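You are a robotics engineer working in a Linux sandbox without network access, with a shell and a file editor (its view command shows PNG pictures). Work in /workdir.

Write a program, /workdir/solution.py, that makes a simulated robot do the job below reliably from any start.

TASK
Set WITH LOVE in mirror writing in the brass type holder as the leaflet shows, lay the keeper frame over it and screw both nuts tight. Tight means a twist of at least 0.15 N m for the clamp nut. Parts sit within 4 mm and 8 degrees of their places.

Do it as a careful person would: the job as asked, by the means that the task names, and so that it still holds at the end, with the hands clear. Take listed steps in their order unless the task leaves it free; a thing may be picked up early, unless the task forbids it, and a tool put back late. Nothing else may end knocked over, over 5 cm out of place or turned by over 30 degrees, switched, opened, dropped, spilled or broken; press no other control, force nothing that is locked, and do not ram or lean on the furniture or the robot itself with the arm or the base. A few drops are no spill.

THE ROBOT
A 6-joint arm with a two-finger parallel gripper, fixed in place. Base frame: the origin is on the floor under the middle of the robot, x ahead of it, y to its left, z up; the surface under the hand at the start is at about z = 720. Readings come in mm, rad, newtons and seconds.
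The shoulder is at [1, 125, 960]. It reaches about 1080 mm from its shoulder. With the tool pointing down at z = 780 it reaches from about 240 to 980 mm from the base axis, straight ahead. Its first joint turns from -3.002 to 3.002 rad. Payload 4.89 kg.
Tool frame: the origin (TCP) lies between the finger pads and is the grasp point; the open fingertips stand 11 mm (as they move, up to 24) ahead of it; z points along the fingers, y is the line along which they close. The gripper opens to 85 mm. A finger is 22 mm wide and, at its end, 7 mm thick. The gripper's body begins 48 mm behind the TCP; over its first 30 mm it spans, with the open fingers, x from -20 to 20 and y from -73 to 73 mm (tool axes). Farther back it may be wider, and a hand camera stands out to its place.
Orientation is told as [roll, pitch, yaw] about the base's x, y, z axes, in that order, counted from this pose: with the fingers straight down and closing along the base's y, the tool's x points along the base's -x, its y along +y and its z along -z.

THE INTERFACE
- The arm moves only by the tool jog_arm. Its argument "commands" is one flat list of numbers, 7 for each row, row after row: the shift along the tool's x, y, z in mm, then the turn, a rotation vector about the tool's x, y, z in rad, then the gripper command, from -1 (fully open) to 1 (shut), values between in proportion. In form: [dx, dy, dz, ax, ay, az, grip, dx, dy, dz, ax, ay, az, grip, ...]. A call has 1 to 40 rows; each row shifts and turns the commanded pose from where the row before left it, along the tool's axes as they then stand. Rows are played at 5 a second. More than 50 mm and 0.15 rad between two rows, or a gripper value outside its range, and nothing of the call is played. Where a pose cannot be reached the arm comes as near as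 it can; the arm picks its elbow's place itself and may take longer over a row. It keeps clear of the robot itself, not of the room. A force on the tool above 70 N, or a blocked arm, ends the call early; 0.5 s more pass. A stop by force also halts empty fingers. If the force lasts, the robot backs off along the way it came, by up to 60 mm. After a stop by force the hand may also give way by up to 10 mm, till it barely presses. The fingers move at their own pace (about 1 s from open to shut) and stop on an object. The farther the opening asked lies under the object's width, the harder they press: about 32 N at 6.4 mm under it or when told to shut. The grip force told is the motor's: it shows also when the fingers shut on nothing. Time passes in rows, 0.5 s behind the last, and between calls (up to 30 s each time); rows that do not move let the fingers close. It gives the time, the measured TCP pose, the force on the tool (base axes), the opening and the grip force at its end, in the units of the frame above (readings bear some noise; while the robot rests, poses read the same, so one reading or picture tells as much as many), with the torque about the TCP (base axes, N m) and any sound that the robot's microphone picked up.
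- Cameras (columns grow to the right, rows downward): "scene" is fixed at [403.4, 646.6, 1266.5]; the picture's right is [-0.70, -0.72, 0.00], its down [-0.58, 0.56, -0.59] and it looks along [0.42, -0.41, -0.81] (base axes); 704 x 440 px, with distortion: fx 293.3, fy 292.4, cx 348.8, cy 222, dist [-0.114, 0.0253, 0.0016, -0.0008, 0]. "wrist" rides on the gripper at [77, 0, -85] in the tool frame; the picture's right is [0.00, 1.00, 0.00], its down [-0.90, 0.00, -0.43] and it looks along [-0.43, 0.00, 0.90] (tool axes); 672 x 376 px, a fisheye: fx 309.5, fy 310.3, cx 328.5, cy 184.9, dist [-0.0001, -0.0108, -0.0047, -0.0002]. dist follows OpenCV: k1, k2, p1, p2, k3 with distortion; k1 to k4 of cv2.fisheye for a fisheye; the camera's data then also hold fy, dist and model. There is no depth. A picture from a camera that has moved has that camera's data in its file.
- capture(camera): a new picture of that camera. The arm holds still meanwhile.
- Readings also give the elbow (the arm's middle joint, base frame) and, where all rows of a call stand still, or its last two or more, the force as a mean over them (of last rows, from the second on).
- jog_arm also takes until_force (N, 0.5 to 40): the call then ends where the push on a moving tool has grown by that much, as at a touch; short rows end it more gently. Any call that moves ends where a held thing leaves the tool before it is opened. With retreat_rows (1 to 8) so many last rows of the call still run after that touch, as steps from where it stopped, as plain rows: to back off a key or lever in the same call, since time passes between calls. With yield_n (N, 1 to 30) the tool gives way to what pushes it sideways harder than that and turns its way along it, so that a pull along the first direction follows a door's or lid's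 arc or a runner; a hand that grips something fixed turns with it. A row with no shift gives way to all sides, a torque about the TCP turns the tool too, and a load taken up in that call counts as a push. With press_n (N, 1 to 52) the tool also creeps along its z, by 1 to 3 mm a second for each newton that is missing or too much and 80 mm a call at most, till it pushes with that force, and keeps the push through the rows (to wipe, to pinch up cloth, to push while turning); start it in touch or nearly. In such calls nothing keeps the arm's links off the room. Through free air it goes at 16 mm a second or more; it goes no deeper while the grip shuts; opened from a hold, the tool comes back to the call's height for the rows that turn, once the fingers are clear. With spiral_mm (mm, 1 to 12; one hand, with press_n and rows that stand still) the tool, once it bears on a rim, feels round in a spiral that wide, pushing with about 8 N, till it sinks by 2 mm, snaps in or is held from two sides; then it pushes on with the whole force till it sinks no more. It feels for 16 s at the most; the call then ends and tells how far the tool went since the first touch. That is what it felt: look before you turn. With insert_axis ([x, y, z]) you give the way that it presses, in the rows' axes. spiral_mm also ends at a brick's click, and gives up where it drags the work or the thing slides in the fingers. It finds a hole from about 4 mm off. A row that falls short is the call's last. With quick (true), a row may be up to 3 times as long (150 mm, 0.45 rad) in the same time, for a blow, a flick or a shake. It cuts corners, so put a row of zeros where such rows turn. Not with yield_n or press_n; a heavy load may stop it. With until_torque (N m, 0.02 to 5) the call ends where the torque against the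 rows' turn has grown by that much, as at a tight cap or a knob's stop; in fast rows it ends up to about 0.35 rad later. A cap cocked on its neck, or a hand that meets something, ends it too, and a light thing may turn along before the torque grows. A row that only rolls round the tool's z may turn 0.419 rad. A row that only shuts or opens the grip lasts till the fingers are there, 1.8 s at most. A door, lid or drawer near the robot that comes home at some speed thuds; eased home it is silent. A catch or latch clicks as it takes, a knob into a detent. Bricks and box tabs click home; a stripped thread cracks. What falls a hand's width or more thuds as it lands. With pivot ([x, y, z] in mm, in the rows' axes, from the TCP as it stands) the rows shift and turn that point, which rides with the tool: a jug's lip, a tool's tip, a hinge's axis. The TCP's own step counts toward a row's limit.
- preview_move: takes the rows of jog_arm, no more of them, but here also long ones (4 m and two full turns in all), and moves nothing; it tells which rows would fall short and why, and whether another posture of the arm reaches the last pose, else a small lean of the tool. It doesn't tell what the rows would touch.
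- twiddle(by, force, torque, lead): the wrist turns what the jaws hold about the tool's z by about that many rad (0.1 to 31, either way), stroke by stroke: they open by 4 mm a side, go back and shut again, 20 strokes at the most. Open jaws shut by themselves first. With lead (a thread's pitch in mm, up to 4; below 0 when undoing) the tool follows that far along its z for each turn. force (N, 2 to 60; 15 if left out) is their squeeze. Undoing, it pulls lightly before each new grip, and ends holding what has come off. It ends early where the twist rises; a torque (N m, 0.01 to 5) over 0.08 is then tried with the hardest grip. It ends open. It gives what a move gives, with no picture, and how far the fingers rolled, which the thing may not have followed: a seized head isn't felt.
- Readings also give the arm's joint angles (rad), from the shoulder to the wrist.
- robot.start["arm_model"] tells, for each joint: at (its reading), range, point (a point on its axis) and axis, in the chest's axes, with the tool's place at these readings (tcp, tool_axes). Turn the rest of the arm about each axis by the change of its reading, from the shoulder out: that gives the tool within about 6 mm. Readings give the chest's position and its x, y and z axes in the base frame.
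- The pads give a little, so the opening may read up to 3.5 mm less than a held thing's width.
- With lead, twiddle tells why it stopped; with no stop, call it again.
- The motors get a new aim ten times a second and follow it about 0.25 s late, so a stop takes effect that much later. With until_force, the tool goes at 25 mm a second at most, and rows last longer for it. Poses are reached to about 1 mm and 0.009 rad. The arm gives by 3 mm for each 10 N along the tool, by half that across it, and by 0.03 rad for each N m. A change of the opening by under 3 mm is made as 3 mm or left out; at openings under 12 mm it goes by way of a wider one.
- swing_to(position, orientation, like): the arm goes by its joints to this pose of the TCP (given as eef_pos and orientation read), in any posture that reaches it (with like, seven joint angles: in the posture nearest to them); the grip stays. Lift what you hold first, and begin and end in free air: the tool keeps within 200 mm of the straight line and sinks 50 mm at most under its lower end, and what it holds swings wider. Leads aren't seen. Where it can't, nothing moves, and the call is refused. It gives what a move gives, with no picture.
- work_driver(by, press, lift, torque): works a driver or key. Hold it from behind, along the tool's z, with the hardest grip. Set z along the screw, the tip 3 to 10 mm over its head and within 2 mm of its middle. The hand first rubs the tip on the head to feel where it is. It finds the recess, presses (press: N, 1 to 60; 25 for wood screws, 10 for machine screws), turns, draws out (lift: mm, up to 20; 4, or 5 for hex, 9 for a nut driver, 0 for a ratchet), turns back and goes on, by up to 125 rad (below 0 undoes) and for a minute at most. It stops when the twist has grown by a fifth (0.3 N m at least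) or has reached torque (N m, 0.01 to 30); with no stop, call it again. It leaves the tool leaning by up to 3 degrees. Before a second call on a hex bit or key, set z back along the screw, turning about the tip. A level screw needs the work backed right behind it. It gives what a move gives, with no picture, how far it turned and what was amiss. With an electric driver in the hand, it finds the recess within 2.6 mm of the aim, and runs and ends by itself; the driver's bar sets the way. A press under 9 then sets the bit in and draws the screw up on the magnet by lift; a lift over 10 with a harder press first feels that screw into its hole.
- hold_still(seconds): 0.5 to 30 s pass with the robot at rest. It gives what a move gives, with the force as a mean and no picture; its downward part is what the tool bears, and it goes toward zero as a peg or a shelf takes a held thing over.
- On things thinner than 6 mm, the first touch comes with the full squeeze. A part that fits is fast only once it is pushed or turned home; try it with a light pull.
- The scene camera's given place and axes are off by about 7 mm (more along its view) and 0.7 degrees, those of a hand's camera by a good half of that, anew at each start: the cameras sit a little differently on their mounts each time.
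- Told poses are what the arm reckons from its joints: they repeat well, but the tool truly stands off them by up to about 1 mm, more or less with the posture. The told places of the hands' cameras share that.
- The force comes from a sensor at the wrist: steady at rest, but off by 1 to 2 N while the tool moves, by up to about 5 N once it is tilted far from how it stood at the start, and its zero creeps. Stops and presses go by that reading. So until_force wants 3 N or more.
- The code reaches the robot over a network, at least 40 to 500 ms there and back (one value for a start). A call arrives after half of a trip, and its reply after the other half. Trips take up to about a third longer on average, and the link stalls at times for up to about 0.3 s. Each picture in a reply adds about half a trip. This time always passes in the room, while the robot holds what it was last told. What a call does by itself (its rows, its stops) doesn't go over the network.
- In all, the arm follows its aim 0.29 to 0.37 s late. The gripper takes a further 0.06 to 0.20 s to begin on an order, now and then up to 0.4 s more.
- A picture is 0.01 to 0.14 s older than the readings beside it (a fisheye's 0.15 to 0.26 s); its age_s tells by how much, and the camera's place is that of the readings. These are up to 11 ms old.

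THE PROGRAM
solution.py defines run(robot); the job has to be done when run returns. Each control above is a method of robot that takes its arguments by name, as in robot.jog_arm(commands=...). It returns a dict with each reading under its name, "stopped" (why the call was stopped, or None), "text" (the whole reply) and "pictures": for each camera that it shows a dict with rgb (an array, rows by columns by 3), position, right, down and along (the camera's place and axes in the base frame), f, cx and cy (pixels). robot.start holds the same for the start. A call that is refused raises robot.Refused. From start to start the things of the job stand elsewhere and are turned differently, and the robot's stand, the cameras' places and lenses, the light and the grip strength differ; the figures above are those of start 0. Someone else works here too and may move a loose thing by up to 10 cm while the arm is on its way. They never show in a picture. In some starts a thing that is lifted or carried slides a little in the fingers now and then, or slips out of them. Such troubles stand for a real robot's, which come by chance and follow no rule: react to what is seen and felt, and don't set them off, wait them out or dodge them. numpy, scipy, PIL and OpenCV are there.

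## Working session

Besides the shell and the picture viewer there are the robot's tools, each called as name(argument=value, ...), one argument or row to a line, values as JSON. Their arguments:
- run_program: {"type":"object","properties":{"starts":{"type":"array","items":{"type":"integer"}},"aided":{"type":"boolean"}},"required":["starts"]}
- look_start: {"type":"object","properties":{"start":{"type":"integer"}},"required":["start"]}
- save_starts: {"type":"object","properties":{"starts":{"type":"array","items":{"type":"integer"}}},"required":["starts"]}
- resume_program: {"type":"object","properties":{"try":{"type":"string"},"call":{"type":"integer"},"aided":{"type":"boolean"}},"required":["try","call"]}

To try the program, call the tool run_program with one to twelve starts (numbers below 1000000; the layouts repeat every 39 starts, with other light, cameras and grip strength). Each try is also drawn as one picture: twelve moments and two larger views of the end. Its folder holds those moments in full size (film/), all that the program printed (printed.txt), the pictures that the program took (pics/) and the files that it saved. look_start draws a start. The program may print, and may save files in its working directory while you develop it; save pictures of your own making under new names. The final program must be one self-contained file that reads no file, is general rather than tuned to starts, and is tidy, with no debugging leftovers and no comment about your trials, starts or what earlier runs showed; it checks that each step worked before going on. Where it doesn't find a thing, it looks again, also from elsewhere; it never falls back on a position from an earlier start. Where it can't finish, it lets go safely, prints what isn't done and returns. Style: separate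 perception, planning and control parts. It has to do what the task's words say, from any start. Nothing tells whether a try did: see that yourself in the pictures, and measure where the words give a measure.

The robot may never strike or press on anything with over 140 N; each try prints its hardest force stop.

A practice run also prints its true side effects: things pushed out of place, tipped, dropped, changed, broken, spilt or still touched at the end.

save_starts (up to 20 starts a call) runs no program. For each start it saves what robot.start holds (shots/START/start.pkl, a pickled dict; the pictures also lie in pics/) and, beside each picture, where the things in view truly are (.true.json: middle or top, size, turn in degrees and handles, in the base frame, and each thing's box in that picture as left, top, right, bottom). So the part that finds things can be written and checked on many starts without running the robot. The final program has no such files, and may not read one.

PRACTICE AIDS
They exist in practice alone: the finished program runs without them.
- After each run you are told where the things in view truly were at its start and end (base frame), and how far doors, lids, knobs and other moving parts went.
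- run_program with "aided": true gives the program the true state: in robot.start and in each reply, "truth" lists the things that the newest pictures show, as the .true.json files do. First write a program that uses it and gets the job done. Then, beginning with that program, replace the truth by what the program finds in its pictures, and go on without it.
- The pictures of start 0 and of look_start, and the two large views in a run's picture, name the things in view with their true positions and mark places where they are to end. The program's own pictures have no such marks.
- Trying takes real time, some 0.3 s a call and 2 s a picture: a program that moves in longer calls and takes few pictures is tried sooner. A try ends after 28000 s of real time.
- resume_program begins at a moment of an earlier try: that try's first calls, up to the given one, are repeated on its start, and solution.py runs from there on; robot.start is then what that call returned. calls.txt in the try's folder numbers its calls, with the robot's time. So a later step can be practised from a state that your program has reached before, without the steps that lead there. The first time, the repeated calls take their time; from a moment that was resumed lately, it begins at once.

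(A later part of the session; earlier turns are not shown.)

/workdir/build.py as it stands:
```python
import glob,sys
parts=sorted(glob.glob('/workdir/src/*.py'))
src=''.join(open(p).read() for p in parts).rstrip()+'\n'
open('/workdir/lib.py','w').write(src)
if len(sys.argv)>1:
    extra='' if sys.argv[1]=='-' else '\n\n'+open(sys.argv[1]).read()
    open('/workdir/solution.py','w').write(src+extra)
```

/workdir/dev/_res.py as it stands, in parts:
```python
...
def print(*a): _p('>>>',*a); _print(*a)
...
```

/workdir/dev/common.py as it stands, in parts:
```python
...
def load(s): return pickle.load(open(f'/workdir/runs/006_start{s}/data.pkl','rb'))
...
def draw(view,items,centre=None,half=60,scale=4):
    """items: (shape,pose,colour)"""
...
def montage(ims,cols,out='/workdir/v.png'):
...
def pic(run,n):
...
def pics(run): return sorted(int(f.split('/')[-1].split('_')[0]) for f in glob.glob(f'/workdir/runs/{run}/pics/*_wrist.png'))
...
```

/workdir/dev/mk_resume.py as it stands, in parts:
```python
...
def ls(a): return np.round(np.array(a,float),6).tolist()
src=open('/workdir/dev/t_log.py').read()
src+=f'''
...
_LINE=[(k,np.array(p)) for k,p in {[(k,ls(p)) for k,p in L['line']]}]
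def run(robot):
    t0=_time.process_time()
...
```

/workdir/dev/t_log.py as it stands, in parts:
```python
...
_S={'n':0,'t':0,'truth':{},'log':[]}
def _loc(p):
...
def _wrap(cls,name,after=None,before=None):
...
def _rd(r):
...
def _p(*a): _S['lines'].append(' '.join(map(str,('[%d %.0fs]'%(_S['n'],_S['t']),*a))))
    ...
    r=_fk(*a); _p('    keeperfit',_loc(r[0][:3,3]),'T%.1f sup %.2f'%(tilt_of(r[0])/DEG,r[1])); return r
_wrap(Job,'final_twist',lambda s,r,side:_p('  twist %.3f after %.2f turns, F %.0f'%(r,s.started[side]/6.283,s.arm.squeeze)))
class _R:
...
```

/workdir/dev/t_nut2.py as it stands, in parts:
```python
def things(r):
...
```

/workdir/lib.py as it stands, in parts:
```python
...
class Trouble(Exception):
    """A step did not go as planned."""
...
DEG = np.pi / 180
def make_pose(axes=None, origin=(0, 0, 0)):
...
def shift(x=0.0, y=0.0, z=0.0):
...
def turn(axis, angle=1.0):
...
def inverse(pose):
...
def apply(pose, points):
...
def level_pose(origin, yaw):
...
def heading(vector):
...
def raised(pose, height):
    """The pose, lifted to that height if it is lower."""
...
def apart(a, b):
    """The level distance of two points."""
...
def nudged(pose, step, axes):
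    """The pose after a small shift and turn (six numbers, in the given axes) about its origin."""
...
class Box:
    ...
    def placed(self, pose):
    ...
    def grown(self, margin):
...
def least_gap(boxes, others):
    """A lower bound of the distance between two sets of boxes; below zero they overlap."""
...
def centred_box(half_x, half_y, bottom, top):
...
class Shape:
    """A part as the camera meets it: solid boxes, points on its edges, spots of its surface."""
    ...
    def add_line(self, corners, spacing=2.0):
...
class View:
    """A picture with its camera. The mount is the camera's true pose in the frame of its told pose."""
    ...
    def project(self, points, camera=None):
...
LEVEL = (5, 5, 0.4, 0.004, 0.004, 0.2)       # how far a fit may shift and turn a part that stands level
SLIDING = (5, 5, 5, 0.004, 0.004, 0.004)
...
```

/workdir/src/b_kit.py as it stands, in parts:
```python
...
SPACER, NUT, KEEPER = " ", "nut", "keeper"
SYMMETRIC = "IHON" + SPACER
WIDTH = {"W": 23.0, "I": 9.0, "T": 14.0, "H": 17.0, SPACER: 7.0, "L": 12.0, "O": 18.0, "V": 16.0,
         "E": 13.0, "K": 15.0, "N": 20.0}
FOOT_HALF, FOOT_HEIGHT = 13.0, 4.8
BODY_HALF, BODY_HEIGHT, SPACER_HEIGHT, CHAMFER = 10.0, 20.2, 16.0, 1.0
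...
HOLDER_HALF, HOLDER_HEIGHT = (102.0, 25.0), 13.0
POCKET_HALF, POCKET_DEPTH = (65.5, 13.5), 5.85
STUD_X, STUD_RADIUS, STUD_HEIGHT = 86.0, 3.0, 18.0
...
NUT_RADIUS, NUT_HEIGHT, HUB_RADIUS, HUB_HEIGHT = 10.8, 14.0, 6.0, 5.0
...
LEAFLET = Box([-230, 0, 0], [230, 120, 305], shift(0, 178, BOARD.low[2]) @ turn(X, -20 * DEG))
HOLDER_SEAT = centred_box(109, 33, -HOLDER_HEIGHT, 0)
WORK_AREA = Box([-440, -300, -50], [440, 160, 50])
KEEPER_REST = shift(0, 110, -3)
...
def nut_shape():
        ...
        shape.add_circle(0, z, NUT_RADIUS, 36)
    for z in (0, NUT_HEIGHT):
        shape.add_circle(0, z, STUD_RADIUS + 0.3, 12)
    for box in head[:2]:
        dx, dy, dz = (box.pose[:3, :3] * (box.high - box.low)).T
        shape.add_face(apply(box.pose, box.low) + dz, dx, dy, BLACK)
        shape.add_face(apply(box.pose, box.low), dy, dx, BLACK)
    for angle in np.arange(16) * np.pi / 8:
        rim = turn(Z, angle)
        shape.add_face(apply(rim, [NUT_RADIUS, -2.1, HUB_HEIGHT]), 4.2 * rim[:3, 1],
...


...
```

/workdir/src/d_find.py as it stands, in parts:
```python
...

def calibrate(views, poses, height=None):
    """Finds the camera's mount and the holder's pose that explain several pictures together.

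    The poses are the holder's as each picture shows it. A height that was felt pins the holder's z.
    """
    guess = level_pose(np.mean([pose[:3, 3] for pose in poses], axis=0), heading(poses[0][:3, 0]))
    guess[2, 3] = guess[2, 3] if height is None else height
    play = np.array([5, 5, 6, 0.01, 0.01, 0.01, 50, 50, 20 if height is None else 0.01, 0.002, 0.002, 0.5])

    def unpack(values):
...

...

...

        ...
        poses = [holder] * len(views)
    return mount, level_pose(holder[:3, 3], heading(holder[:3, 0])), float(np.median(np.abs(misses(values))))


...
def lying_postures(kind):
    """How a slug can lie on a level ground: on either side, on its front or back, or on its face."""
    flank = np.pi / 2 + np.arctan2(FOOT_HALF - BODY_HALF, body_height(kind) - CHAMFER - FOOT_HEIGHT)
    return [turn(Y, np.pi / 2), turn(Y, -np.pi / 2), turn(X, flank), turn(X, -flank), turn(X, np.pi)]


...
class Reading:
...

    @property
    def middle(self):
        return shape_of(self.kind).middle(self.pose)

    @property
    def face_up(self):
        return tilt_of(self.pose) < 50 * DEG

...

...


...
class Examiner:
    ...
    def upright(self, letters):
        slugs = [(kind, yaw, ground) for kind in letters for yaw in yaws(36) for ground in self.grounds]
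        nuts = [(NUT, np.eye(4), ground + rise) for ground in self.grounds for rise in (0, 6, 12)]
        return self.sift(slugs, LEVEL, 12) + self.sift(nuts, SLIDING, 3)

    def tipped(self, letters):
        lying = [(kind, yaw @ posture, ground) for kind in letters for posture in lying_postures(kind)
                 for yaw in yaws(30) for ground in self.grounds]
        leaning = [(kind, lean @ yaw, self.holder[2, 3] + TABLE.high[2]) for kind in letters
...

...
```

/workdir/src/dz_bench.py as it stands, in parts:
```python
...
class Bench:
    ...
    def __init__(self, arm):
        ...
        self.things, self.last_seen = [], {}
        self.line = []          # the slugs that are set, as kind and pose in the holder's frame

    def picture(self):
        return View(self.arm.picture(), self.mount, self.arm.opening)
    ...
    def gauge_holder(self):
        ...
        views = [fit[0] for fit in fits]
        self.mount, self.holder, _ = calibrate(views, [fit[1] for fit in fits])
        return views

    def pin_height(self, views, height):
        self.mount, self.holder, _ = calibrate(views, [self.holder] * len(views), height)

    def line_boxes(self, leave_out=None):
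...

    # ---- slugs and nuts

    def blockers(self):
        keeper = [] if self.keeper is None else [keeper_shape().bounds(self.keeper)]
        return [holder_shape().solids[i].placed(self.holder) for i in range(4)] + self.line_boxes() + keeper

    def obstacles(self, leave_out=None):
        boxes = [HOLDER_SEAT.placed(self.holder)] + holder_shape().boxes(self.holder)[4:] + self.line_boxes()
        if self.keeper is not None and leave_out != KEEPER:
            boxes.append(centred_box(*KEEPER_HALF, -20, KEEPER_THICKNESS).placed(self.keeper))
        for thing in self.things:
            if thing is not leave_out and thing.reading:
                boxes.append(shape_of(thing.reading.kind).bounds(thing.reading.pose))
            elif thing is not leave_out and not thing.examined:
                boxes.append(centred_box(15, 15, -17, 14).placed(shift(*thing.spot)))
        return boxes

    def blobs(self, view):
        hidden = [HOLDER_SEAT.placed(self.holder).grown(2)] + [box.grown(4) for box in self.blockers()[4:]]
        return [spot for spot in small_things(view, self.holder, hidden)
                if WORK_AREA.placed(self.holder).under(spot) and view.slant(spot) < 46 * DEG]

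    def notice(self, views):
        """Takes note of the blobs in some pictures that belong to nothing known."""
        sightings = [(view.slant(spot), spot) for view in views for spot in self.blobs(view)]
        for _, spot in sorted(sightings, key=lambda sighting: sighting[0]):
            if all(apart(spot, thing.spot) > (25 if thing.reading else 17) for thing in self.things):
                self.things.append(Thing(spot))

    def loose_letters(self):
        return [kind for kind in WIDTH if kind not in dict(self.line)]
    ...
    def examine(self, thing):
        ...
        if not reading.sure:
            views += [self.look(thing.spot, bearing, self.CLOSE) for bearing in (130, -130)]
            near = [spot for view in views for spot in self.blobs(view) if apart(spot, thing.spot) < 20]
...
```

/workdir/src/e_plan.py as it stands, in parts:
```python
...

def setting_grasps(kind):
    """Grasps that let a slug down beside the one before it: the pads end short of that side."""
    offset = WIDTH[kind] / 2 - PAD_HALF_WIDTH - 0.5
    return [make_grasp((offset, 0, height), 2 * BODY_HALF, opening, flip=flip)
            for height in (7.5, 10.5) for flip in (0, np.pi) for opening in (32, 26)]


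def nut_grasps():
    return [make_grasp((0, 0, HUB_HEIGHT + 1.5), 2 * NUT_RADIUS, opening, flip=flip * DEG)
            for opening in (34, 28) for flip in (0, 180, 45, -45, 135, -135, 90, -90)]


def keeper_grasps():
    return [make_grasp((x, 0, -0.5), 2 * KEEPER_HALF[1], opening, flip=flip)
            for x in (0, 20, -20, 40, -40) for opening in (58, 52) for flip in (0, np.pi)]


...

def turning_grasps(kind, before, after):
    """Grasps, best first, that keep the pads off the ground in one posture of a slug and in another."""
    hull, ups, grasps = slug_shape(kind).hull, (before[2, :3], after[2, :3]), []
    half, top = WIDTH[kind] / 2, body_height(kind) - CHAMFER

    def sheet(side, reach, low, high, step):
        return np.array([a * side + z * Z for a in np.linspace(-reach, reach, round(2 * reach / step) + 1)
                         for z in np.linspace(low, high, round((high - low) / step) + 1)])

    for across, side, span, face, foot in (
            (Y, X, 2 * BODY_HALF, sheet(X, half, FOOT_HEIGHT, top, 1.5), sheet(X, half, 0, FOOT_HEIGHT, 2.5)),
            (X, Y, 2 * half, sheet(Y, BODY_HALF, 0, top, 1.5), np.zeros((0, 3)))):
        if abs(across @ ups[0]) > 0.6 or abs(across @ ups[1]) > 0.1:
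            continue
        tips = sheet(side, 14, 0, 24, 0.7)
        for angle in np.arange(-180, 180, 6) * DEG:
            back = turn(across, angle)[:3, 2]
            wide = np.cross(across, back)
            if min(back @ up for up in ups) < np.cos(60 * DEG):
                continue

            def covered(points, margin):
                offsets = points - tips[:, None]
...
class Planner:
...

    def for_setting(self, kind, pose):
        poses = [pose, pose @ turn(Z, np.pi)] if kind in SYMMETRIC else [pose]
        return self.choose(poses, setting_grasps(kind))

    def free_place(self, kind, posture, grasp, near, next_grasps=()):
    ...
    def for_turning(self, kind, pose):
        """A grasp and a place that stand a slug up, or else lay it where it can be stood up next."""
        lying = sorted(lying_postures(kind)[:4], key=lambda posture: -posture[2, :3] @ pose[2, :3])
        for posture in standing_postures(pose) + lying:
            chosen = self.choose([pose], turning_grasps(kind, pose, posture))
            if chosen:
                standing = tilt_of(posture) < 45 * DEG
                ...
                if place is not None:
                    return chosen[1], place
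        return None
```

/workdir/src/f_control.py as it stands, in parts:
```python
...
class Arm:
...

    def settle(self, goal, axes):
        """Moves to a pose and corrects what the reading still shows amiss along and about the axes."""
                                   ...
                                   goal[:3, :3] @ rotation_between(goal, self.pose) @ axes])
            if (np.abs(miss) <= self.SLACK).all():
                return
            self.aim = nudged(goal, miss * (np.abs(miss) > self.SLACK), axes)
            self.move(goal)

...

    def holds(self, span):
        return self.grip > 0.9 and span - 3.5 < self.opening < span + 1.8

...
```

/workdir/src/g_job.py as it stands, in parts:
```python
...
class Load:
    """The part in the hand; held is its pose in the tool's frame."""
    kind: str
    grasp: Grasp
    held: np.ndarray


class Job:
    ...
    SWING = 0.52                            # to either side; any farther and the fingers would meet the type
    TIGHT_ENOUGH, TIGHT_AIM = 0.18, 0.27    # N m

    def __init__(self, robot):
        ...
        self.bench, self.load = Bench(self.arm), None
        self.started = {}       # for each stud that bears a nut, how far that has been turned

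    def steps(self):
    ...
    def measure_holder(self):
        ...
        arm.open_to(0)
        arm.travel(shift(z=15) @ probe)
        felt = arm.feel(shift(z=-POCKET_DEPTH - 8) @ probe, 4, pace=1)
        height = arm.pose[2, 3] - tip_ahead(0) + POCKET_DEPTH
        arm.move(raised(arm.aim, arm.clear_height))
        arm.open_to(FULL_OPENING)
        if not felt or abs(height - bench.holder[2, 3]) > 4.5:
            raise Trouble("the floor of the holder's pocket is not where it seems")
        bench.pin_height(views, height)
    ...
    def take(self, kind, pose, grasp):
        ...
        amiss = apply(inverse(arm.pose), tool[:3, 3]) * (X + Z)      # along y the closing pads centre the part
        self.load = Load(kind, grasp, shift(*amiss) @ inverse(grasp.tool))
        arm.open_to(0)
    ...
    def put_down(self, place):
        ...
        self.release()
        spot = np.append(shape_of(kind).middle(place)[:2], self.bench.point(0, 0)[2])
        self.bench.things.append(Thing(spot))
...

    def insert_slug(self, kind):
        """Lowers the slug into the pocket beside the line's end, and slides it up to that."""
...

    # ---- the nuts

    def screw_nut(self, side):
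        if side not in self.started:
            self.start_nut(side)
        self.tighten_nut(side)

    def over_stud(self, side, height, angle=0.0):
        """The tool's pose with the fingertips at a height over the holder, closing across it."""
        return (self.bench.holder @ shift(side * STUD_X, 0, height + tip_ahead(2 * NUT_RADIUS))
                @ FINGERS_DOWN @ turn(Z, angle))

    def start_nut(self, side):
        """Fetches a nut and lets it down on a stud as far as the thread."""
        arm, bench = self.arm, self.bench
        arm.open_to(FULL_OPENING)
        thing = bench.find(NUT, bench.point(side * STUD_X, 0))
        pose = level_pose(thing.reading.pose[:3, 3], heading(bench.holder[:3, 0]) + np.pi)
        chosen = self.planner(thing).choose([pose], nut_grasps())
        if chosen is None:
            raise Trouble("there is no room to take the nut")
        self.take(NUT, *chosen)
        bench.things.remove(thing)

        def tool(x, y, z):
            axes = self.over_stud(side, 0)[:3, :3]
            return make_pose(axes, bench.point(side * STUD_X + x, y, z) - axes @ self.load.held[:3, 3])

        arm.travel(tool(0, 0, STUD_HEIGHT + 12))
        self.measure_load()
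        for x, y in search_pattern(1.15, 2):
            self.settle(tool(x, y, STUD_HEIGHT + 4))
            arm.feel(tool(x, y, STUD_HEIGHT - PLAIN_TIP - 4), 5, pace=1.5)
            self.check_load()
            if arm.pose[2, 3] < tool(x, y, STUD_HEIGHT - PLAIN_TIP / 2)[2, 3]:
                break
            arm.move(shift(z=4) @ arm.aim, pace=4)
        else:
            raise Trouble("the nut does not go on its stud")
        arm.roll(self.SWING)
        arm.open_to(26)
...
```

```bash
cd /workdir && cat > dev/c_tmp.py <<'EOF'
from common import *
run='019_start0'
P=pics(run); print(len(P),P[-30:])
L=pickle.load(open(f'/workdir/runs/{run}/log.pkl','rb'))[-1]
H,M=L['holder'],L['mount']
ims=[]
for n in P[-4:-2]:
    v=View(pic(run,n),M,85)
    ims.append(draw(v,[],apply(H,[105,0,0]),half=95,scale=4))
montage(ims,2)
EOF
python3 build.py && cd dev && python3 c_tmp.py
```

```text
154 [726, 728, 730, 732, 734, 736, 738, 749, 823, 825, 827, 829, 842, 844, 846, 848, 850, 852, 854, 856, 858, 860, 862, 864, 869, 871, 877, 879, 884, 886]
```

View /workdir/v.png

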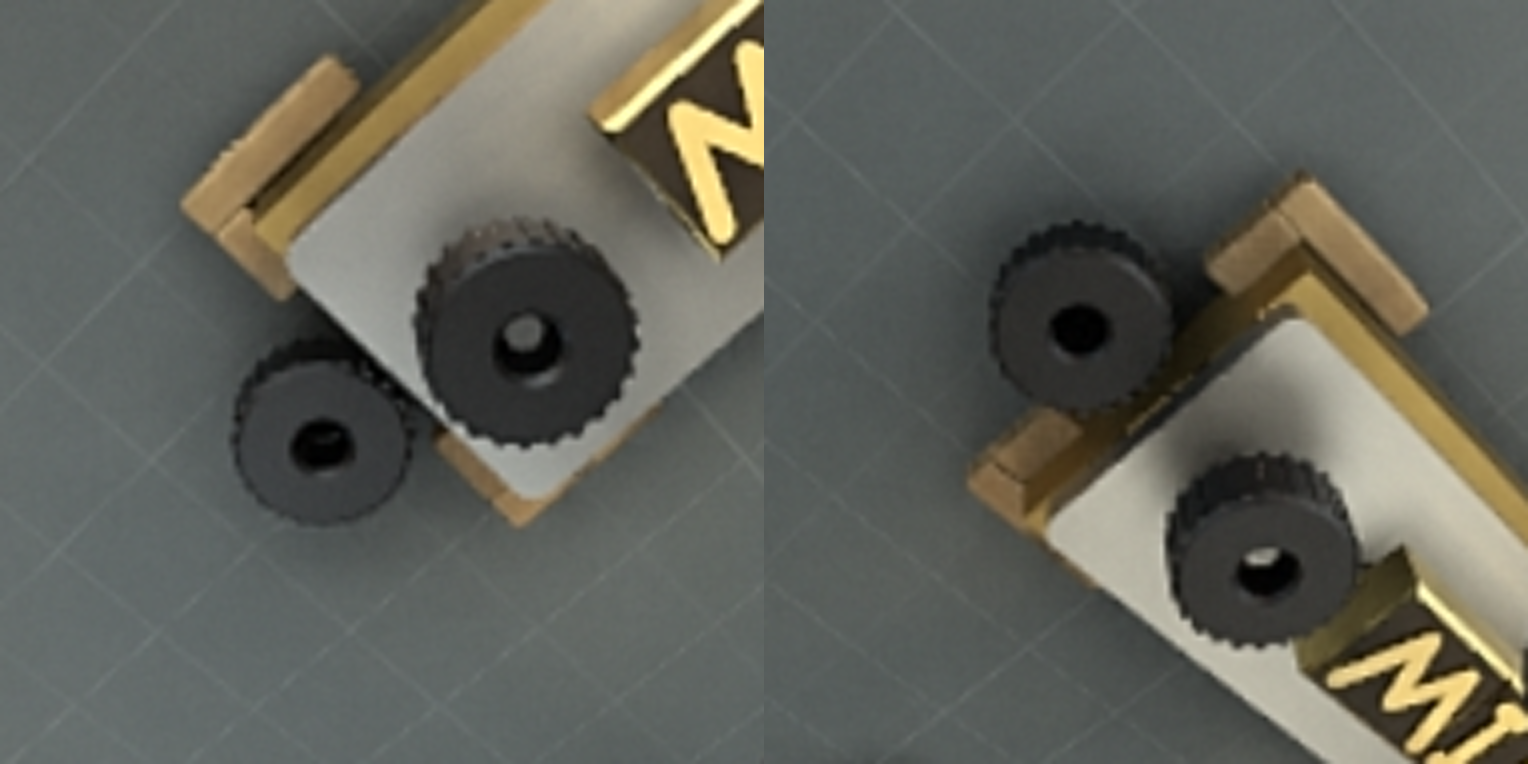

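```bash
cd /workdir && cat > dev/c_tmp.py <<'EOF'
from common import *
run='019_start0'
P=pics(run)
L=pickle.load(open(f'/workdir/runs/{run}/log.pkl','rb'))[-1]
H,M=L['holder'],L['mount']
V=[View(pic(run,n),M,85) for n in P[-4:-2]]
def tri(px):
    # px in montage coordinates
    obs=[]
    for k,(v,p) in enumerate(zip(V,px)):
        c=np.round(v.project(np.array([apply(H,[105,0,0])]))[0]).astype(int)
        obs.append((np.array(p)-[764*k,0]+.5)/4-.5+c-95)
    r=least_squares(lambda x:np.concatenate([v.project(apply(H,x)[None])[0]-o for v,o in zip(V,obs)]),[105,0,0.])
    return r.x,np.abs(r.fun).max()
print(tri([(181,207),(969,473)]))
print(tri([(522,526),(1304,176)]))
print(tri([(287,301),(1034,409)]))
print(tri([(440,456),(1205,262)]))
ims=[]
for v in V:
    sh=Shape([Box([0,0,0],[.1,.1,.1])])
    for s in (-1,1):
        z=-5.5
        sh.add_line([(108.5,s*31.5,z),(84,s*31.5,z),(84,s*26,z),(103,s*26,z),(103,s*14,z),(108.5,s*14,z),(108.5,s*31.5,z)],1.5)
    ims.append(draw(v,[(sh,H,(0,0,255))],apply(H,[105,0,0]),half=80,scale=4))
montage(ims,2)
EOF
cd dev && python3 c_tmp.py
```

```text
(array([110.7 ,  -1.4 , -13.29]), np.float64(42.359132144206825))
(array([105.8 ,  -2.  ,  -4.32]), np.float64(44.431142585039))
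(array([109.51,   2.03, -13.02]), np.float64(20.537431462924815))
(array([107.48,  -0.28,  -5.92]), np.float64(21.62457846114455))
```

View /workdir/v.png

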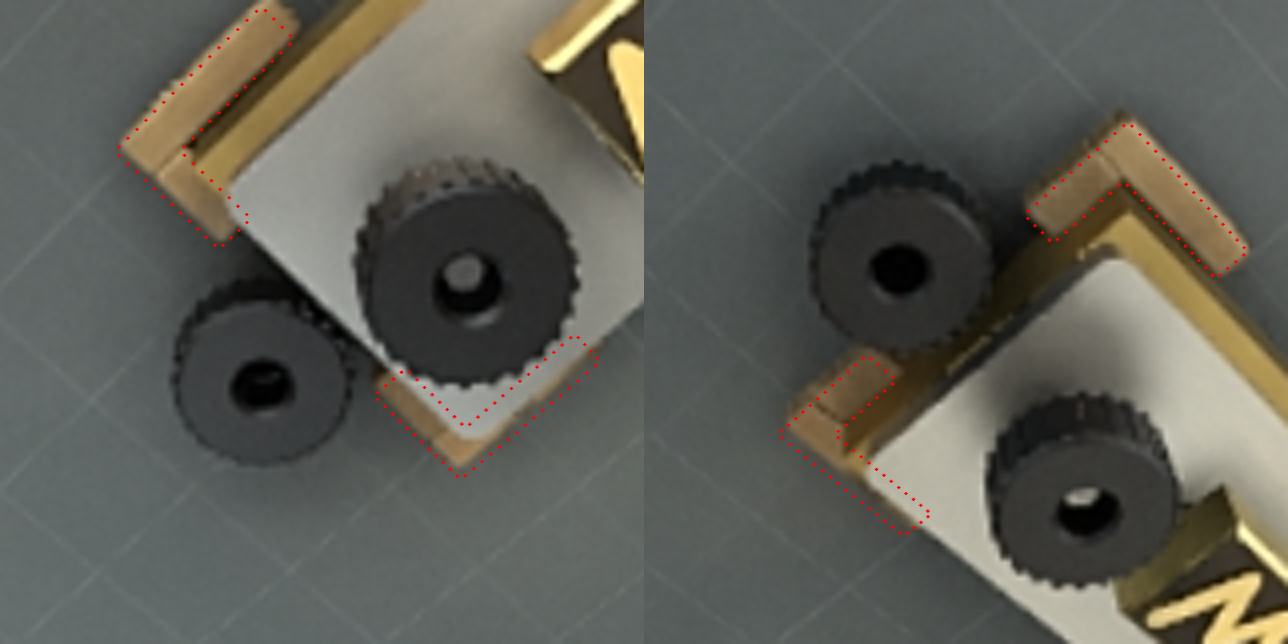

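```bash
cd /workdir && cat > dev/c_tmp.py <<'EOF'
from common import *
run='019_start0'
P=pics(run)
L=pickle.load(open(f'/workdir/runs/{run}/log.pkl','rb'))[-1]
H,M=L['holder'],L['mount']
V=[View(pic(run,n),M,85) for n in P[-24:-4]]
def wire(b):
    sh=Shape([Box([0,0,0],[.1,.1,.1])])
    l,h=b.low,b.high
    for z in (h[2],):
        sh.add_line([(l[0],l[1],z),(h[0],l[1],z),(h[0],h[1],z),(l[0],h[1],z),(l[0],l[1],z)],1.5)
    return sh
ims=[]
for c,b in (([73,110,-5],Box([67,88,-13],[79,132,-4])),([190,70,-5],Box([184,64,-13],[196,76,-1]))):
    vs=sorted(V,key=lambda v:np.linalg.norm(v.project(apply(H,c)[None])[0]-[330,185])+np.linalg.norm(v.eye-apply(H,c)))[:3]
    for v in vs: ims.append(draw(v,[(wire(b),H,(0,0,255))],apply(H,c),half=65,scale=3))
montage(ims,3)
EOF
cd dev && python3 c_tmp.py
```

```text
(no output)
```

View /workdir/v.png

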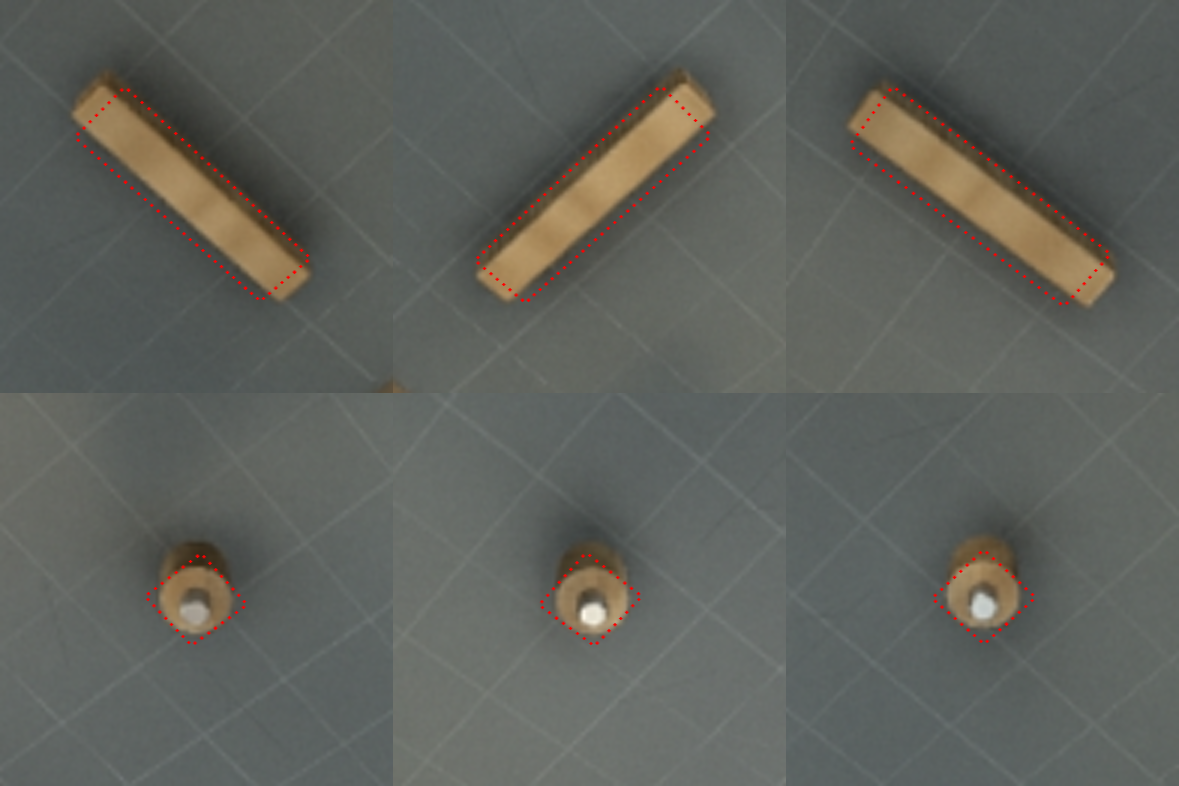

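```bash
cd /workdir && python3 - <<'EOF'
import re
def sub(path, old, new, count=1):
    s=open(path).read()
    assert old in s, (path, old[:60])
    open(path,'w').write(s.replace(old,new,count))

# ---- kit
K='src/b_kit.py'
sub(K,'''HOLDER_SEAT = centred_box(109, 33, -HOLDER_HEIGHT, 0)
''','''HOLDER_BODY = centred_box(*HOLDER_HALF, -HOLDER_HEIGHT, 0)
CORNER_BLOCKS = [Box([i * x, j * y, -HOLDER_HEIGHT], [i * 109, j * 32, -2.5])
                 for x, y in ((83, 25), (102, 13)) for i in (-1, 1) for j in (-1, 1)]
KEEPER_BARS = [Box([i * 69, 85, -HOLDER_HEIGHT], [i * 77, 135, -3]) for i in (-1, 1)]
NUT_PEGS = [centred_box(half, half, -HOLDER_HEIGHT, top).placed(shift(i * 190, 70))
            for half, top in ((6.5, -1), (2.5, 9)) for i in (-1, 1)]
FIXTURES = CORNER_BLOCKS + KEEPER_BARS + NUT_PEGS
''')
sub(K,'''    for z in (0, NUT_HEIGHT):
        shape.add_circle(0, z, STUD_RADIUS + 0.3, 12)
''','''    for z in (0, NUT_HEIGHT):
        shape.add_circle(0, z, STUD_RADIUS + 0.3, 12)
    shape.add_circle(0, 0, HUB_RADIUS, 20)
    for angle in np.arange(12) * np.pi / 6:
        rim = turn(Z, angle)
        shape.add_line(apply(rim, [(HUB_RADIUS, 0, 0), (HUB_RADIUS, 0, HUB_HEIGHT)]) * 1.0, 100) if False else None
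        shape.add_face(apply(rim, [HUB_RADIUS, -1.6, 0]), 3.2 * rim[:3, 1], HUB_HEIGHT * Z, BLACK)
''')
s=open(K).read()
s=s.replace('''        shape.add_line(apply(rim, [(HUB_RADIUS, 0, 0), (HUB_RADIUS, 0, HUB_HEIGHT)]) * 1.0, 100) if False else None
''','')
open(K,'w').write(s)

# ---- find
D='src/d_find.py'
sub(D,'''    """How a slug can lie on a level ground: on either side, on its front or back, or on its face."""
''','''    """How a part can lie on a level ground: on either side, on its front or back, or last on its face."""
    if kind == NUT:
        return [turn(Y, np.pi / 2), turn(Y, -np.pi / 2), turn(Y, np.pi)]
''')
sub(D,'''        nuts = [(NUT, np.eye(4), ground + rise) for ground in self.grounds for rise in (0, 6, 12)]
        return self.sift(slugs, LEVEL, 12) + self.sift(nuts, SLIDING, 3)
''','''        nuts = [(NUT, posture, ground + rise) for ground in self.grounds
                for posture, rise in ((np.eye(4), 0), (np.eye(4), 6), (np.eye(4), 12), (turn(Y, np.pi), 0))]
        return self.sift(slugs, LEVEL, 12) + self.sift(nuts, SLIDING, 4)
''')
sub(D,'''        lying = [(kind, yaw @ posture, ground) for kind in letters for posture in lying_postures(kind)
''','''        lying = [(kind, yaw @ posture, ground) for kind in [*letters, NUT] for posture in lying_postures(kind)
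''')
sub(D,'''def calibrate(views, poses, height=None):
    """Finds the camera's mount and the holder's pose that explain several pictures together.

    The poses are the holder's as each picture shows it. A height that was felt pins the holder's z.
    """
    guess = level_pose(np.mean([pose[:3, 3] for pose in poses], axis=0), heading(poses[0][:3, 0]))
    guess[2, 3] = guess[2, 3] if height is None else height
    play = np.array([5, 5, 6, 0.01, 0.01, 0.01, 50, 50, 20 if height is None else 0.01, 0.002, 0.002, 0.5])
''','''def calibrate(views, poses, height):
    """Finds the camera's mount and the holder's pose that explain several pictures together.

    The poses are the holder's as each picture shows it. Its height has to be given, since pictures
    from an upright hand cannot tell that from the height of the camera on its mount.
    """
    guess = level_pose([*np.mean([pose[:2, 3] for pose in poses], axis=0), height], heading(poses[0][:3, 0]))
    play = np.array([8, 8, 12, 0.01, 0.01, 0.01, 50, 50, 0.01, 0.002, 0.002, 0.5])
''')
sub(D,'''    return mount, level_pose(holder[:3, 3], heading(holder[:3, 0])), float(np.median(np.abs(misses(values))))
''','''    return mount, level_pose(holder[:3, 3], heading(holder[:3, 0]))
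''')

# ---- bench
B='src/dz_bench.py'
sub(B,'''        self.mount, self.holder, _ = calibrate(views, [fit[1] for fit in fits])
''','''        self.mount, self.holder = calibrate(views, [fit[1] for fit in fits], self.holder[2, 3])
''')
sub(B,'''        self.mount, self.holder, _ = calibrate(views, [self.holder] * len(views), height)
''','''        self.mount, self.holder = calibrate(views, [self.holder] * len(views), height)
''')
sub(B,'''        self.line = []          # the slugs that are set, as kind and pose in the holder's frame
''','''        self.line = []          # the slugs that are set, as kind and pose in the holder's frame
        self.nuts = {}          # for each side of the holder whose stud bears a nut, that nut's pose
''')
sub(B,'''    # ---- slugs and nuts

    def blockers(self):
        keeper = [] if self.keeper is None else [keeper_shape().bounds(self.keeper)]
        return [holder_shape().solids[i].placed(self.holder) for i in range(4)] + self.line_boxes() + keeper

    def obstacles(self, leave_out=None):
        boxes = [HOLDER_SEAT.placed(self.holder)] + holder_shape().boxes(self.holder)[4:] + self.line_boxes()
''','''    # ---- slugs and nuts

    def nut_height(self, side):
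        """Looks at a stud. Returns how high over the holder the nut on it stands, or None if it is bare."""
        spot = self.point(side * STUD_X, 0, STUD_HEIGHT)
        views = [self.look(spot, bearing, self.CLOSE) for bearing in (-70, 70)]
        examiner = Examiner(views, spot, self.holder, self.line_boxes())
        reading = best_reading([examiner.judge(NUT, self.holder @ shift(side * STUD_X, 0, z), SLIDING)
                                for z in np.arange(KEEPER_THICKNESS, STUD_HEIGHT + 1, 2.5)])
        self.nuts.pop(side, None)
        if reading.quality < 0.25 or apart(reading.middle, spot) > 3:
            return None
        self.nuts[side] = reading.pose
        return reading.pose[2, 3] - self.holder[2, 3]

    def mounted_boxes(self):
        """The set type and the nuts on the studs."""
        return self.line_boxes() + [nut_shape().bounds(pose) for pose in self.nuts.values()]

    def blockers(self):
        keeper = [] if self.keeper is None else [keeper_shape().bounds(self.keeper)]
        return holder_shape().boxes(self.holder)[:4] + self.mounted_boxes() + keeper

    def obstacles(self, leave_out=None):
        boxes = [box.placed(self.holder) for box in FIXTURES + [HOLDER_BODY] + holder_shape().solids[4:]]
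        boxes += self.mounted_boxes()
''')
sub(B,'''        hidden = [HOLDER_SEAT.placed(self.holder).grown(2)] + [box.grown(4) for box in self.blockers()[4:]]
''','''        hidden = [box.placed(self.holder).grown(2) for box in [HOLDER_BODY] + CORNER_BLOCKS + KEEPER_BARS]
        hidden += [box.grown(4) for box in self.blockers()[4:]]
''')
sub(B,"for bearing in (130, -130)]","for bearing in (120, -120)]")

# ---- plan
E='src/e_plan.py'
sub(E,'''def setting_grasps(kind):
    """Grasps that let a slug down beside the one before it: the pads end short of that side."""
''','''def setting_grasps(kind):
    """Grasps for an upright part. The pads end short of the side where a slug meets the one before it."""
    if kind == NUT:
        return [make_grasp((offset, 0, HUB_HEIGHT + height), 2 * NUT_RADIUS, opening)
                for height in (1.5, 3.5) for offset in (0, 5, -5) for opening in (34, 28)]
''')
sub(E,'''def nut_grasps():
    return [make_grasp((0, 0, HUB_HEIGHT + 1.5), 2 * NUT_RADIUS, opening, flip=flip * DEG)
            for opening in (34, 28) for flip in (0, 180, 45, -45, 135, -135, 90, -90)]


def keeper_grasps():
    return [make_grasp((x, 0, -0.5), 2 * KEEPER_HALF[1], opening, flip=flip)
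            for x in (0, 20, -20, 40, -40) for opening in (58, 52) for flip in (0, np.pi)]
''','''def keeper_grasps():
    return [make_grasp((x, 0, height), 2 * KEEPER_HALF[1], opening, flip=flip) for height in (-0.5, 1.0)
            for x in (0, 20, -20, 40, -40) for opening in (58, 52) for flip in (0, np.pi)]
''')
sub(E,'''    """Grasps, best first, that keep the pads off the ground in one posture of a slug and in another."""
    hull, ups, grasps = slug_shape(kind).hull, (before[2, :3], after[2, :3]), []
    half, top = WIDTH[kind] / 2, body_height(kind) - CHAMFER

    def sheet(side, reach, low, high, step):
        return np.array([a * side + z * Z for a in np.linspace(-reach, reach, round(2 * reach / step) + 1)
                         for z in np.linspace(low, high, round((high - low) / step) + 1)])

    for across, side, span, face, foot in (
            (Y, X, 2 * BODY_HALF, sheet(X, half, FOOT_HEIGHT, top, 1.5), sheet(X, half, 0, FOOT_HEIGHT, 2.5)),
            (X, Y, 2 * half, sheet(Y, BODY_HALF, 0, top, 1.5), np.zeros((0, 3)))):
''','''    """Grasps, best first, that keep the pads off the ground in one posture of a part and in another."""
    hull, ups, grasps = shape_of(kind).hull, (before[2, :3], after[2, :3]), []
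    for across, side, span, face, foot in grip_faces(kind):
''')
sub(E,'''def turning_grasps(kind, before, after):''','''def sheet(side, reach, low, high, step):
    """Points that cover an upright rectangle through a part's z axis."""
    return np.array([a * side + z * Z for a in np.linspace(-reach, reach, round(2 * reach / step) + 1)
                     for z in np.linspace(low, high, round((high - low) / step) + 1)])


def grip_faces(kind):
    """For each way to pinch a part: the axes across and along the pads, the span, where they may and may not bear."""
    nowhere = np.zeros((0, 3))
    if kind == NUT:
        return [(Y, X, 2 * NUT_RADIUS, sheet(X, 3, HUB_HEIGHT, NUT_HEIGHT, 1.2), nowhere)]
    half, top = WIDTH[kind] / 2, body_height(kind) - CHAMFER
    return [(Y, X, 2 * BODY_HALF, sheet(X, half, FOOT_HEIGHT, top, 1.5), sheet(X, half, 0, FOOT_HEIGHT, 2.5)),
            (X, Y, 2 * half, sheet(Y, BODY_HALF, 0, top, 1.5), nowhere)]


def turning_grasps(kind, before, after):''')
sub(E,'''    def for_setting(self, kind, pose):
        poses = [pose, pose @ turn(Z, np.pi)] if kind in SYMMETRIC else [pose]
        return self.choose(poses, setting_grasps(kind))
''','''    def like_poses(self, kind, pose):
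        """The poses of a part that cannot be told from this one, as far as they matter for a grasp."""
        if kind == NUT and abs(pose[2, 2]) > 0.9:
            square = level_pose(pose[:3, 3], heading(self.holder[:3, 0])) @ turn(Y, np.pi * (pose[2, 2] < 0))
            return [square @ turn(Z, angle * DEG) for angle in (0, 180, 45, -45, 135, -135, 90, -90)]
        return [pose, pose @ turn(Z, np.pi)] if kind in SYMMETRIC else [pose]

    def for_setting(self, kind, pose):
        return self.choose(self.like_poses(kind, pose), setting_grasps(kind))
''')
sub(E,'''        """A grasp and a place that stand a slug up, or else lay it where it can be stood up next."""
        lying = sorted(lying_postures(kind)[:4], key=lambda posture: -posture[2, :3] @ pose[2, :3])
        for posture in standing_postures(pose) + lying:
            chosen = self.choose([pose], turning_grasps(kind, pose, posture))
''','''        """A pose, grasp and place that stand a part up, or else lay it where it can be stood up next."""
        poses = self.like_poses(kind, pose) if kind == NUT else [pose]
        lying = sorted(lying_postures(kind)[:-1], key=lambda posture: -posture[2, :3] @ pose[2, :3])
        for posture in standing_postures(pose) + lying:
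            chosen = self.choose(poses, turning_grasps(kind, poses[0], posture))
''')
sub(E,'''                    return chosen[1], place
        return None
''','''                    return *chosen, place
        return None

    def for_pushing(self, kind, pose):
        """The first and last pose of a stroke with shut fingers that pushes a hemmed-in part into the open."""
        shape, strokes = shape_of(kind), []
        hull, middle = apply(pose, shape.hull), shape.middle(pose)
        room = least_gap([shape.bounds(pose)], self.obstacles)
        for yaw in yaws(24):
            way = yaw[:3, 1]
            behind = middle + way * (((hull - middle) @ way).min() - PAD_THICKNESS - 4)
            first = shift(*behind[:2], hull[:, 2].min() + 2 + tip_ahead(0)) @ yaw @ FINGERS_DOWN
            rooms = [least_gap([shape.bounds(shift(*step * way) @ pose)], self.obstacles) for step in (10, 20, 30)]
            last = shift(*34 * way) @ first
            if min(rooms) > min(room, 0) - 1 and self.fits(first, 0, 0.3) and self.fits(last, 0, -3):
                strokes.append((rooms[-1], first, last))
        return max(strokes, key=lambda stroke: stroke[0])[1:] if strokes else None
''')

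# ---- job
G='src/g_job.py'
sub(G,'''    """The part in the hand; held is its pose in the tool's frame."""
    kind: str
    grasp: Grasp
    held: np.ndarray
''','''    """The part in the hand; held is its pose in the tool's frame, origin the pose that it was taken from."""
    kind: str
    grasp: Grasp
    held: np.ndarray
    origin: np.ndarray
''')
sub(G,'''        self.started = {}       # for each stud that bears a nut, how far that has been turned
''','')
sub(G,'''        arm.travel(shift(z=15) @ probe)
        felt = arm.feel(shift(z=-POCKET_DEPTH - 8) @ probe, 4, pace=1)
''','''        arm.travel(shift(z=22) @ probe)
        felt = arm.feel(shift(z=-POCKET_DEPTH - 20) @ probe, 4, pace=1)
''')
sub(G,'''        if not felt or abs(height - bench.holder[2, 3]) > 4.5:
''','''        if not felt:
''')
sub(G,"shift(*amiss) @ inverse(grasp.tool))","shift(*amiss) @ inverse(grasp.tool), pose)")
s=open(G).read()
a=s.index('        spot = np.append(shape_of(kind).middle(place)[:2]'); b=s.index('    def insert_slug')
s=s[:a]+'''        self.bench.expect(kind, place)

    def push_clear(self, first, last):
        arm = self.arm
        arm.open_to(0)
        arm.travel(shift(z=self.LEAD_IN) @ first)
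        if not arm.feel(first, 5, pace=3):
            arm.feel(last, 8, pace=4)
        arm.move(shift(z=self.LEAD_IN) @ arm.aim, pace=8)
        arm.move(raised(arm.aim, arm.clear_height))

    def fetch(self, kind, near):
        """Takes a slug or nut upright into the hand. One that lies is stood up, one hemmed in pushed clear."""
        for _ in range(6):
            self.arm.open_to(FULL_OPENING)
            thing = self.bench.find(kind, near)
            reading, planner = thing.reading, self.planner(thing)
            if reading.face_up and (chosen := planner.for_setting(kind, reading.pose)):
                self.take(kind, *chosen)
                self.bench.things.remove(thing)
                return
            if plan := planner.for_turning(reading.kind, reading.pose):
                self.take(reading.kind, *plan[:2])
                self.bench.things.remove(thing)
                self.put_down(plan[2])
            elif stroke := planner.for_pushing(reading.kind, reading.pose):
                self.push_clear(*stroke)
                self.bench.things.remove(thing)
                self.bench.expect(reading.kind, shift(*0.85 * (stroke[1] - stroke[0])[:3, 3]) @ reading.pose)
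            else:
                raise Trouble(f"there is no room to take the {name_of(kind)}")
        raise Trouble(f"the {name_of(kind)} does not come to stand upright")

    def let_go(self):
        """After a mishap: puts down what is in the hand and brings the open hand up clear."""
        arm, load = self.arm, self.load
        try:
            if load and arm.holds(load.grasp.span):
                arm.move(raised(arm.aim, arm.clear_height), pace=10)
                place = None if load.kind == KEEPER else self.planner().free_place(
                    load.kind, np.eye(4), load.grasp, arm.pose[:3, 3])
                self.put_down(load.origin if place is None else place)
            elif load:
                self.bench.last_seen[load.kind] = np.append(arm.pose[:2, 3], self.bench.point(0, 0)[2])
            self.load = None
            if arm.squeezes:
                arm.open_to(arm.opening + 5)
            arm.move(raised(arm.aim, arm.clear_height), pace=10)
            arm.open_to(FULL_OPENING)
        except Trouble as trouble:
            print(f"While making safe: {trouble}.")

    def withdraw(self):
        self.let_go()
        self.arm.move(raised(self.arm.aim, self.arm.clear_height + 120))

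    # ---- the slugs

    def set_slug(self, kind):
        self.fetch(kind, self.arm.pose[:3, 3])
        self.insert_slug(kind)

'''+s[b:]
a=s.index('    # ---- the nuts'); b=s.index('def run(robot):')
s=s[:a]+'''    # ---- the nuts

    def screw_nut(self, side):
        self.arm.open_to(FULL_OPENING)
        height = self.bench.nut_height(side)
        if height is None:
            self.start_nut(side)
            height = self.bench.nut_height(side)
        if height is None:
            raise Trouble("the nut is not on its stud")
        torque = self.tighten_nut(side, height)
        self.leave_nut()
        height = self.bench.nut_height(side)
        if height is None or height > KEEPER_THICKNESS + 1.8:
            raise Trouble("the nut is not down on the keeper frame")
        if torque < self.TIGHT_ENOUGH:
            raise Trouble("the nut turns without coming tight")

    def over_stud(self, side, height, angle=0.0):
        """The tool's pose with the fingertips at a height over the holder, closing across it."""
        return (self.bench.holder @ shift(side * STUD_X, 0, height + tip_ahead(2 * NUT_RADIUS))
                @ FINGERS_DOWN @ turn(Z, angle))

    def start_nut(self, side):
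        """Fetches a nut, lets it down on a stud as far as the thread and gives it a first turn."""
        arm, bench = self.arm, self.bench
        self.fetch(NUT, bench.point(side * STUD_X, 0))

        def tool(x, y, z):
            axes = self.over_stud(side, 0)[:3, :3]
            return make_pose(axes, bench.point(side * STUD_X + x, y, z) - axes @ self.load.held[:3, 3])

        arm.travel(tool(0, 0, STUD_HEIGHT + 12))
        self.measure_load()
        for x, y in search_pattern(1.15, 2):
            self.settle(tool(x, y, STUD_HEIGHT + 4))
            arm.feel(tool(x, y, STUD_HEIGHT - PLAIN_TIP - 4), 5, pace=1.5)
            self.check_load()
            if arm.pose[2, 3] < tool(x, y, STUD_HEIGHT - PLAIN_TIP / 2)[2, 3]:
                break
            arm.move(shift(z=4) @ arm.aim, pace=4)
        else:
            raise Trouble("the nut does not go on its stud")
        self.load = None
        self.leave_nut()

    def leave_nut(self):
        self.arm.open_to(self.NUT_OPENING)
        self.arm.move(raised(self.arm.aim, self.arm.clear_height), pace=10)
        self.arm.open_to(FULL_OPENING)

    def nut_grip(self, side, height):
        """Where a stroke begins on a nut that stands at that height."""
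        return self.over_stud(side, max(height, KEEPER_THICKNESS) + HUB_HEIGHT + 2, -self.SWING)

    def regrip_nut(self, side, height):
        arm = self.arm
        arm.open_to(self.NUT_OPENING)
        arm.settle(self.nut_grip(side, height), self.bench.holder[:3, :3], slack=1.6)
        arm.open_to(0)
        if not arm.holds(2 * NUT_RADIUS):
            raise Trouble("the fingers did not close on the nut")

    def tighten_nut(self, side, height):
        """Turns a nut down stroke by stroke. Returns the torque that it took in the end."""
        arm, descent = self.arm, THREAD_PITCH * self.SWING / np.pi
        arm.open_to(self.NUT_OPENING + 2)
        arm.travel(shift(z=14) @ self.nut_grip(side, height))
        self.settle(arm.aim)
        if arm.feel(self.nut_grip(side, height), 6):
            raise Trouble("the fingers do not get down round the nut")
        height, torque = min(height, STUD_HEIGHT - PLAIN_TIP), 0.0
        while torque < self.TIGHT_ENOUGH and height > KEEPER_THICKNESS - 3:
            self.regrip_nut(side, height)
            if arm.roll(2 * self.SWING, until_torque=0.12):
                self.regrip_nut(side, height)
                torque = self.final_twist()
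            height -= descent
        return torque

    def final_twist(self):
        """Turns the nut on in small steps till the torque is ample or the pads slide. Returns the torque."""
        arm, torques = self.arm, [0.0, 0.0]
        arm.tare()
        for _ in range(round(2 * self.SWING / 0.07)):
            arm.roll(0.07)
            torques.append(arm.moment[2])
            if np.mean(torques[-3:]) > self.TIGHT_AIM:
                break
        return float(np.mean(torques[-3:]))


'''+s[b:]
s=s.replace("    TIGHT_ENOUGH, TIGHT_AIM","    NUT_OPENING = 26.0\n    TIGHT_ENOUGH, TIGHT_AIM")
s=s.replace("lets it down on a stud as far as the thread and gives it a first turn.","and lets it down on a stud as far as the thread.").replace("Fetches a nut, and lets","Fetches a nut and lets")
open(G,'w').write(s)

sub(B,'''    def loose_letters(self):''','''    def expect(self, kind, pose):
        """Takes note of where a part was left."""
        spot = np.append(shape_of(kind).middle(pose)[:2], self.point(0, 0)[2])
        if kind == KEEPER:
            self.keeper = pose
        else:
            self.things.append(Thing(spot))
            self.last_seen[kind] = spot

    def loose_letters(self):''')

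F='src/f_control.py'
sub(F,'''    def settle(self, goal, axes):''','''    def settle(self, goal, axes, slack=1.0):''')
sub(F,'''            if (np.abs(miss) <= self.SLACK).all():
                return
            self.aim = nudged(goal, miss * (np.abs(miss) > self.SLACK), axes)
''','''            miss *= np.abs(miss) > slack * self.SLACK
            if not miss.any():
                return
            self.aim = nudged(goal, miss, axes)
''')
sub(F,'''    def holds(self, span):
        return self.grip > 0.9 and span''','''    @property
    def squeezes(self):
        return self.grip > 0.9

    def holds(self, span):
        return self.squeezes and span''')

T='dev/t_log.py'
sub(T,'''_wrap(Job,'final_twist',lambda s,r,side:_p('  twist %.3f after %.2f turns, F %.0f'%(r,s.started[side]/6.283,s.arm.squeeze)))''',
'''_wrap(Job,'final_twist',lambda s,r:_p('  twist %.3f, F %.0f'%(r,s.arm.squeeze),_loc(s.arm.pose[:3,3])))
_wrap(Job,'push_clear',lambda s,r,a,b:_p('  pushed',_loc(a[:3,3]),_loc(b[:3,3])))
_br=best_reading
def best_reading(rs):
    _S['last']=r=_br(rs); return r
_wrap(Bench,'nut_height',lambda s,r,side:_p('  stud',side,r,_rd(_S['last'])))''')
EOF
cat > dev/b_nut.py <<'EOF'
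def body(job):
    job.bench.keeper=job.bench.holder
    job.arm.open_to(85)
    job.bench.survey([job.bench.point(x,50) for x in (190,-190)])
    for side in (1,-1):
        job.attempt('nut',lambda:job.screw_nut(side))
    job.withdraw()
EOF
python3 dev/mk_resume.py 019_start0 dev/b_nut.py; grep -n HOLDER_SEAT src/*.py
```

```text
(no output)
```

resume_program(
  try="019_start0",
  call=461,
  aided=true,
)

```text
start 0: the program ran to its end; ended at 1676 s after 430 calls; force stops 0; side effects: none; picture: runs/022_start0/film.png
truly, at the start (base frame, mm): letter w slug middle [460.0, 489.0, 741.0], turned 92.0 degrees; letter i slug middle [612.0, 326.0, 741.0], turned 168.0 degrees; letter t slug middle [494.0, 383.0, 731.0], turned -32.0 degrees; letter h slug middle [327.0, 554.0, 728.0], turned -128.0 degrees; spacer slug middle [760.0, 322.0, 738.0], turned 11.0 degrees; letter l slug middle [573.0, 478.0, 741.0], turned -174.0 degrees; letter o slug middle [385.0, 540.0, 741.0], turned 53.0 degrees; letter v slug middle [533.0, 348.0, 731.0], turned 166.0 degrees; letter e slug middle [435.0, 521.0, 741.0], turned -46.0 degrees; keeper frame middle [675.0, 605.0, 742.0], turned -45.0 degrees; clamp nut middle [513.0, 711.0, 749.0], turned -45.0 degrees; clamp nut middle [781.0, 442.0, 749.0], turned -45.0 degrees; type holder middle [598.0, 527.0, 745.0], turned -45.0 degrees; type kit board middle [605.0, 534.0, 733.0], turned -45.0 degrees; letter n slug middle [484.0, 626.0, 741.0], turned -45.0 degrees; letter k slug middle [403.0, 615.0, 741.0], turned -45.0 degrees
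truly, at the end (base frame, mm): letter w slug middle [636.0, 489.0, 749.0], turned -45.0 degrees; letter i slug middle [624.0, 500.0, 749.0], turned -45.0 degrees; letter t slug middle [616.0, 508.0, 749.0], turned -45.0 degrees; letter h slug middle [605.0, 519.0, 749.0], turned -45.0 degrees; spacer slug middle [597.0, 528.0, 746.0], turned 135.0 degrees; letter l slug middle [590.0, 535.0, 749.0], turned -45.0 degrees; letter o slug middle [579.0, 545.0, 749.0], turned 135.0 degrees; letter v slug middle [567.0, 557.0, 749.0], turned -45.0 degrees; letter e slug middle [557.0, 568.0, 749.0], turned -45.0 degrees; keeper frame middle [598.0, 528.0, 746.0], turned -45.0 degrees; clamp nut middle [537.0, 588.0, 756.0], turned 82.0 degrees; clamp nut middle [658.0, 466.0, 756.0], turned 86.0 degrees; letter n slug middle [484.0, 626.0, 741.0], turned -45.0 degrees; type holder middle [597.0, 527.0, 745.0], turned -45.0 degrees; type kit board middle [605.0, 534.0, 733.0], turned -45.0 degrees; letter k slug middle [403.0, 615.0, 741.0], turned -45.0 degrees
```

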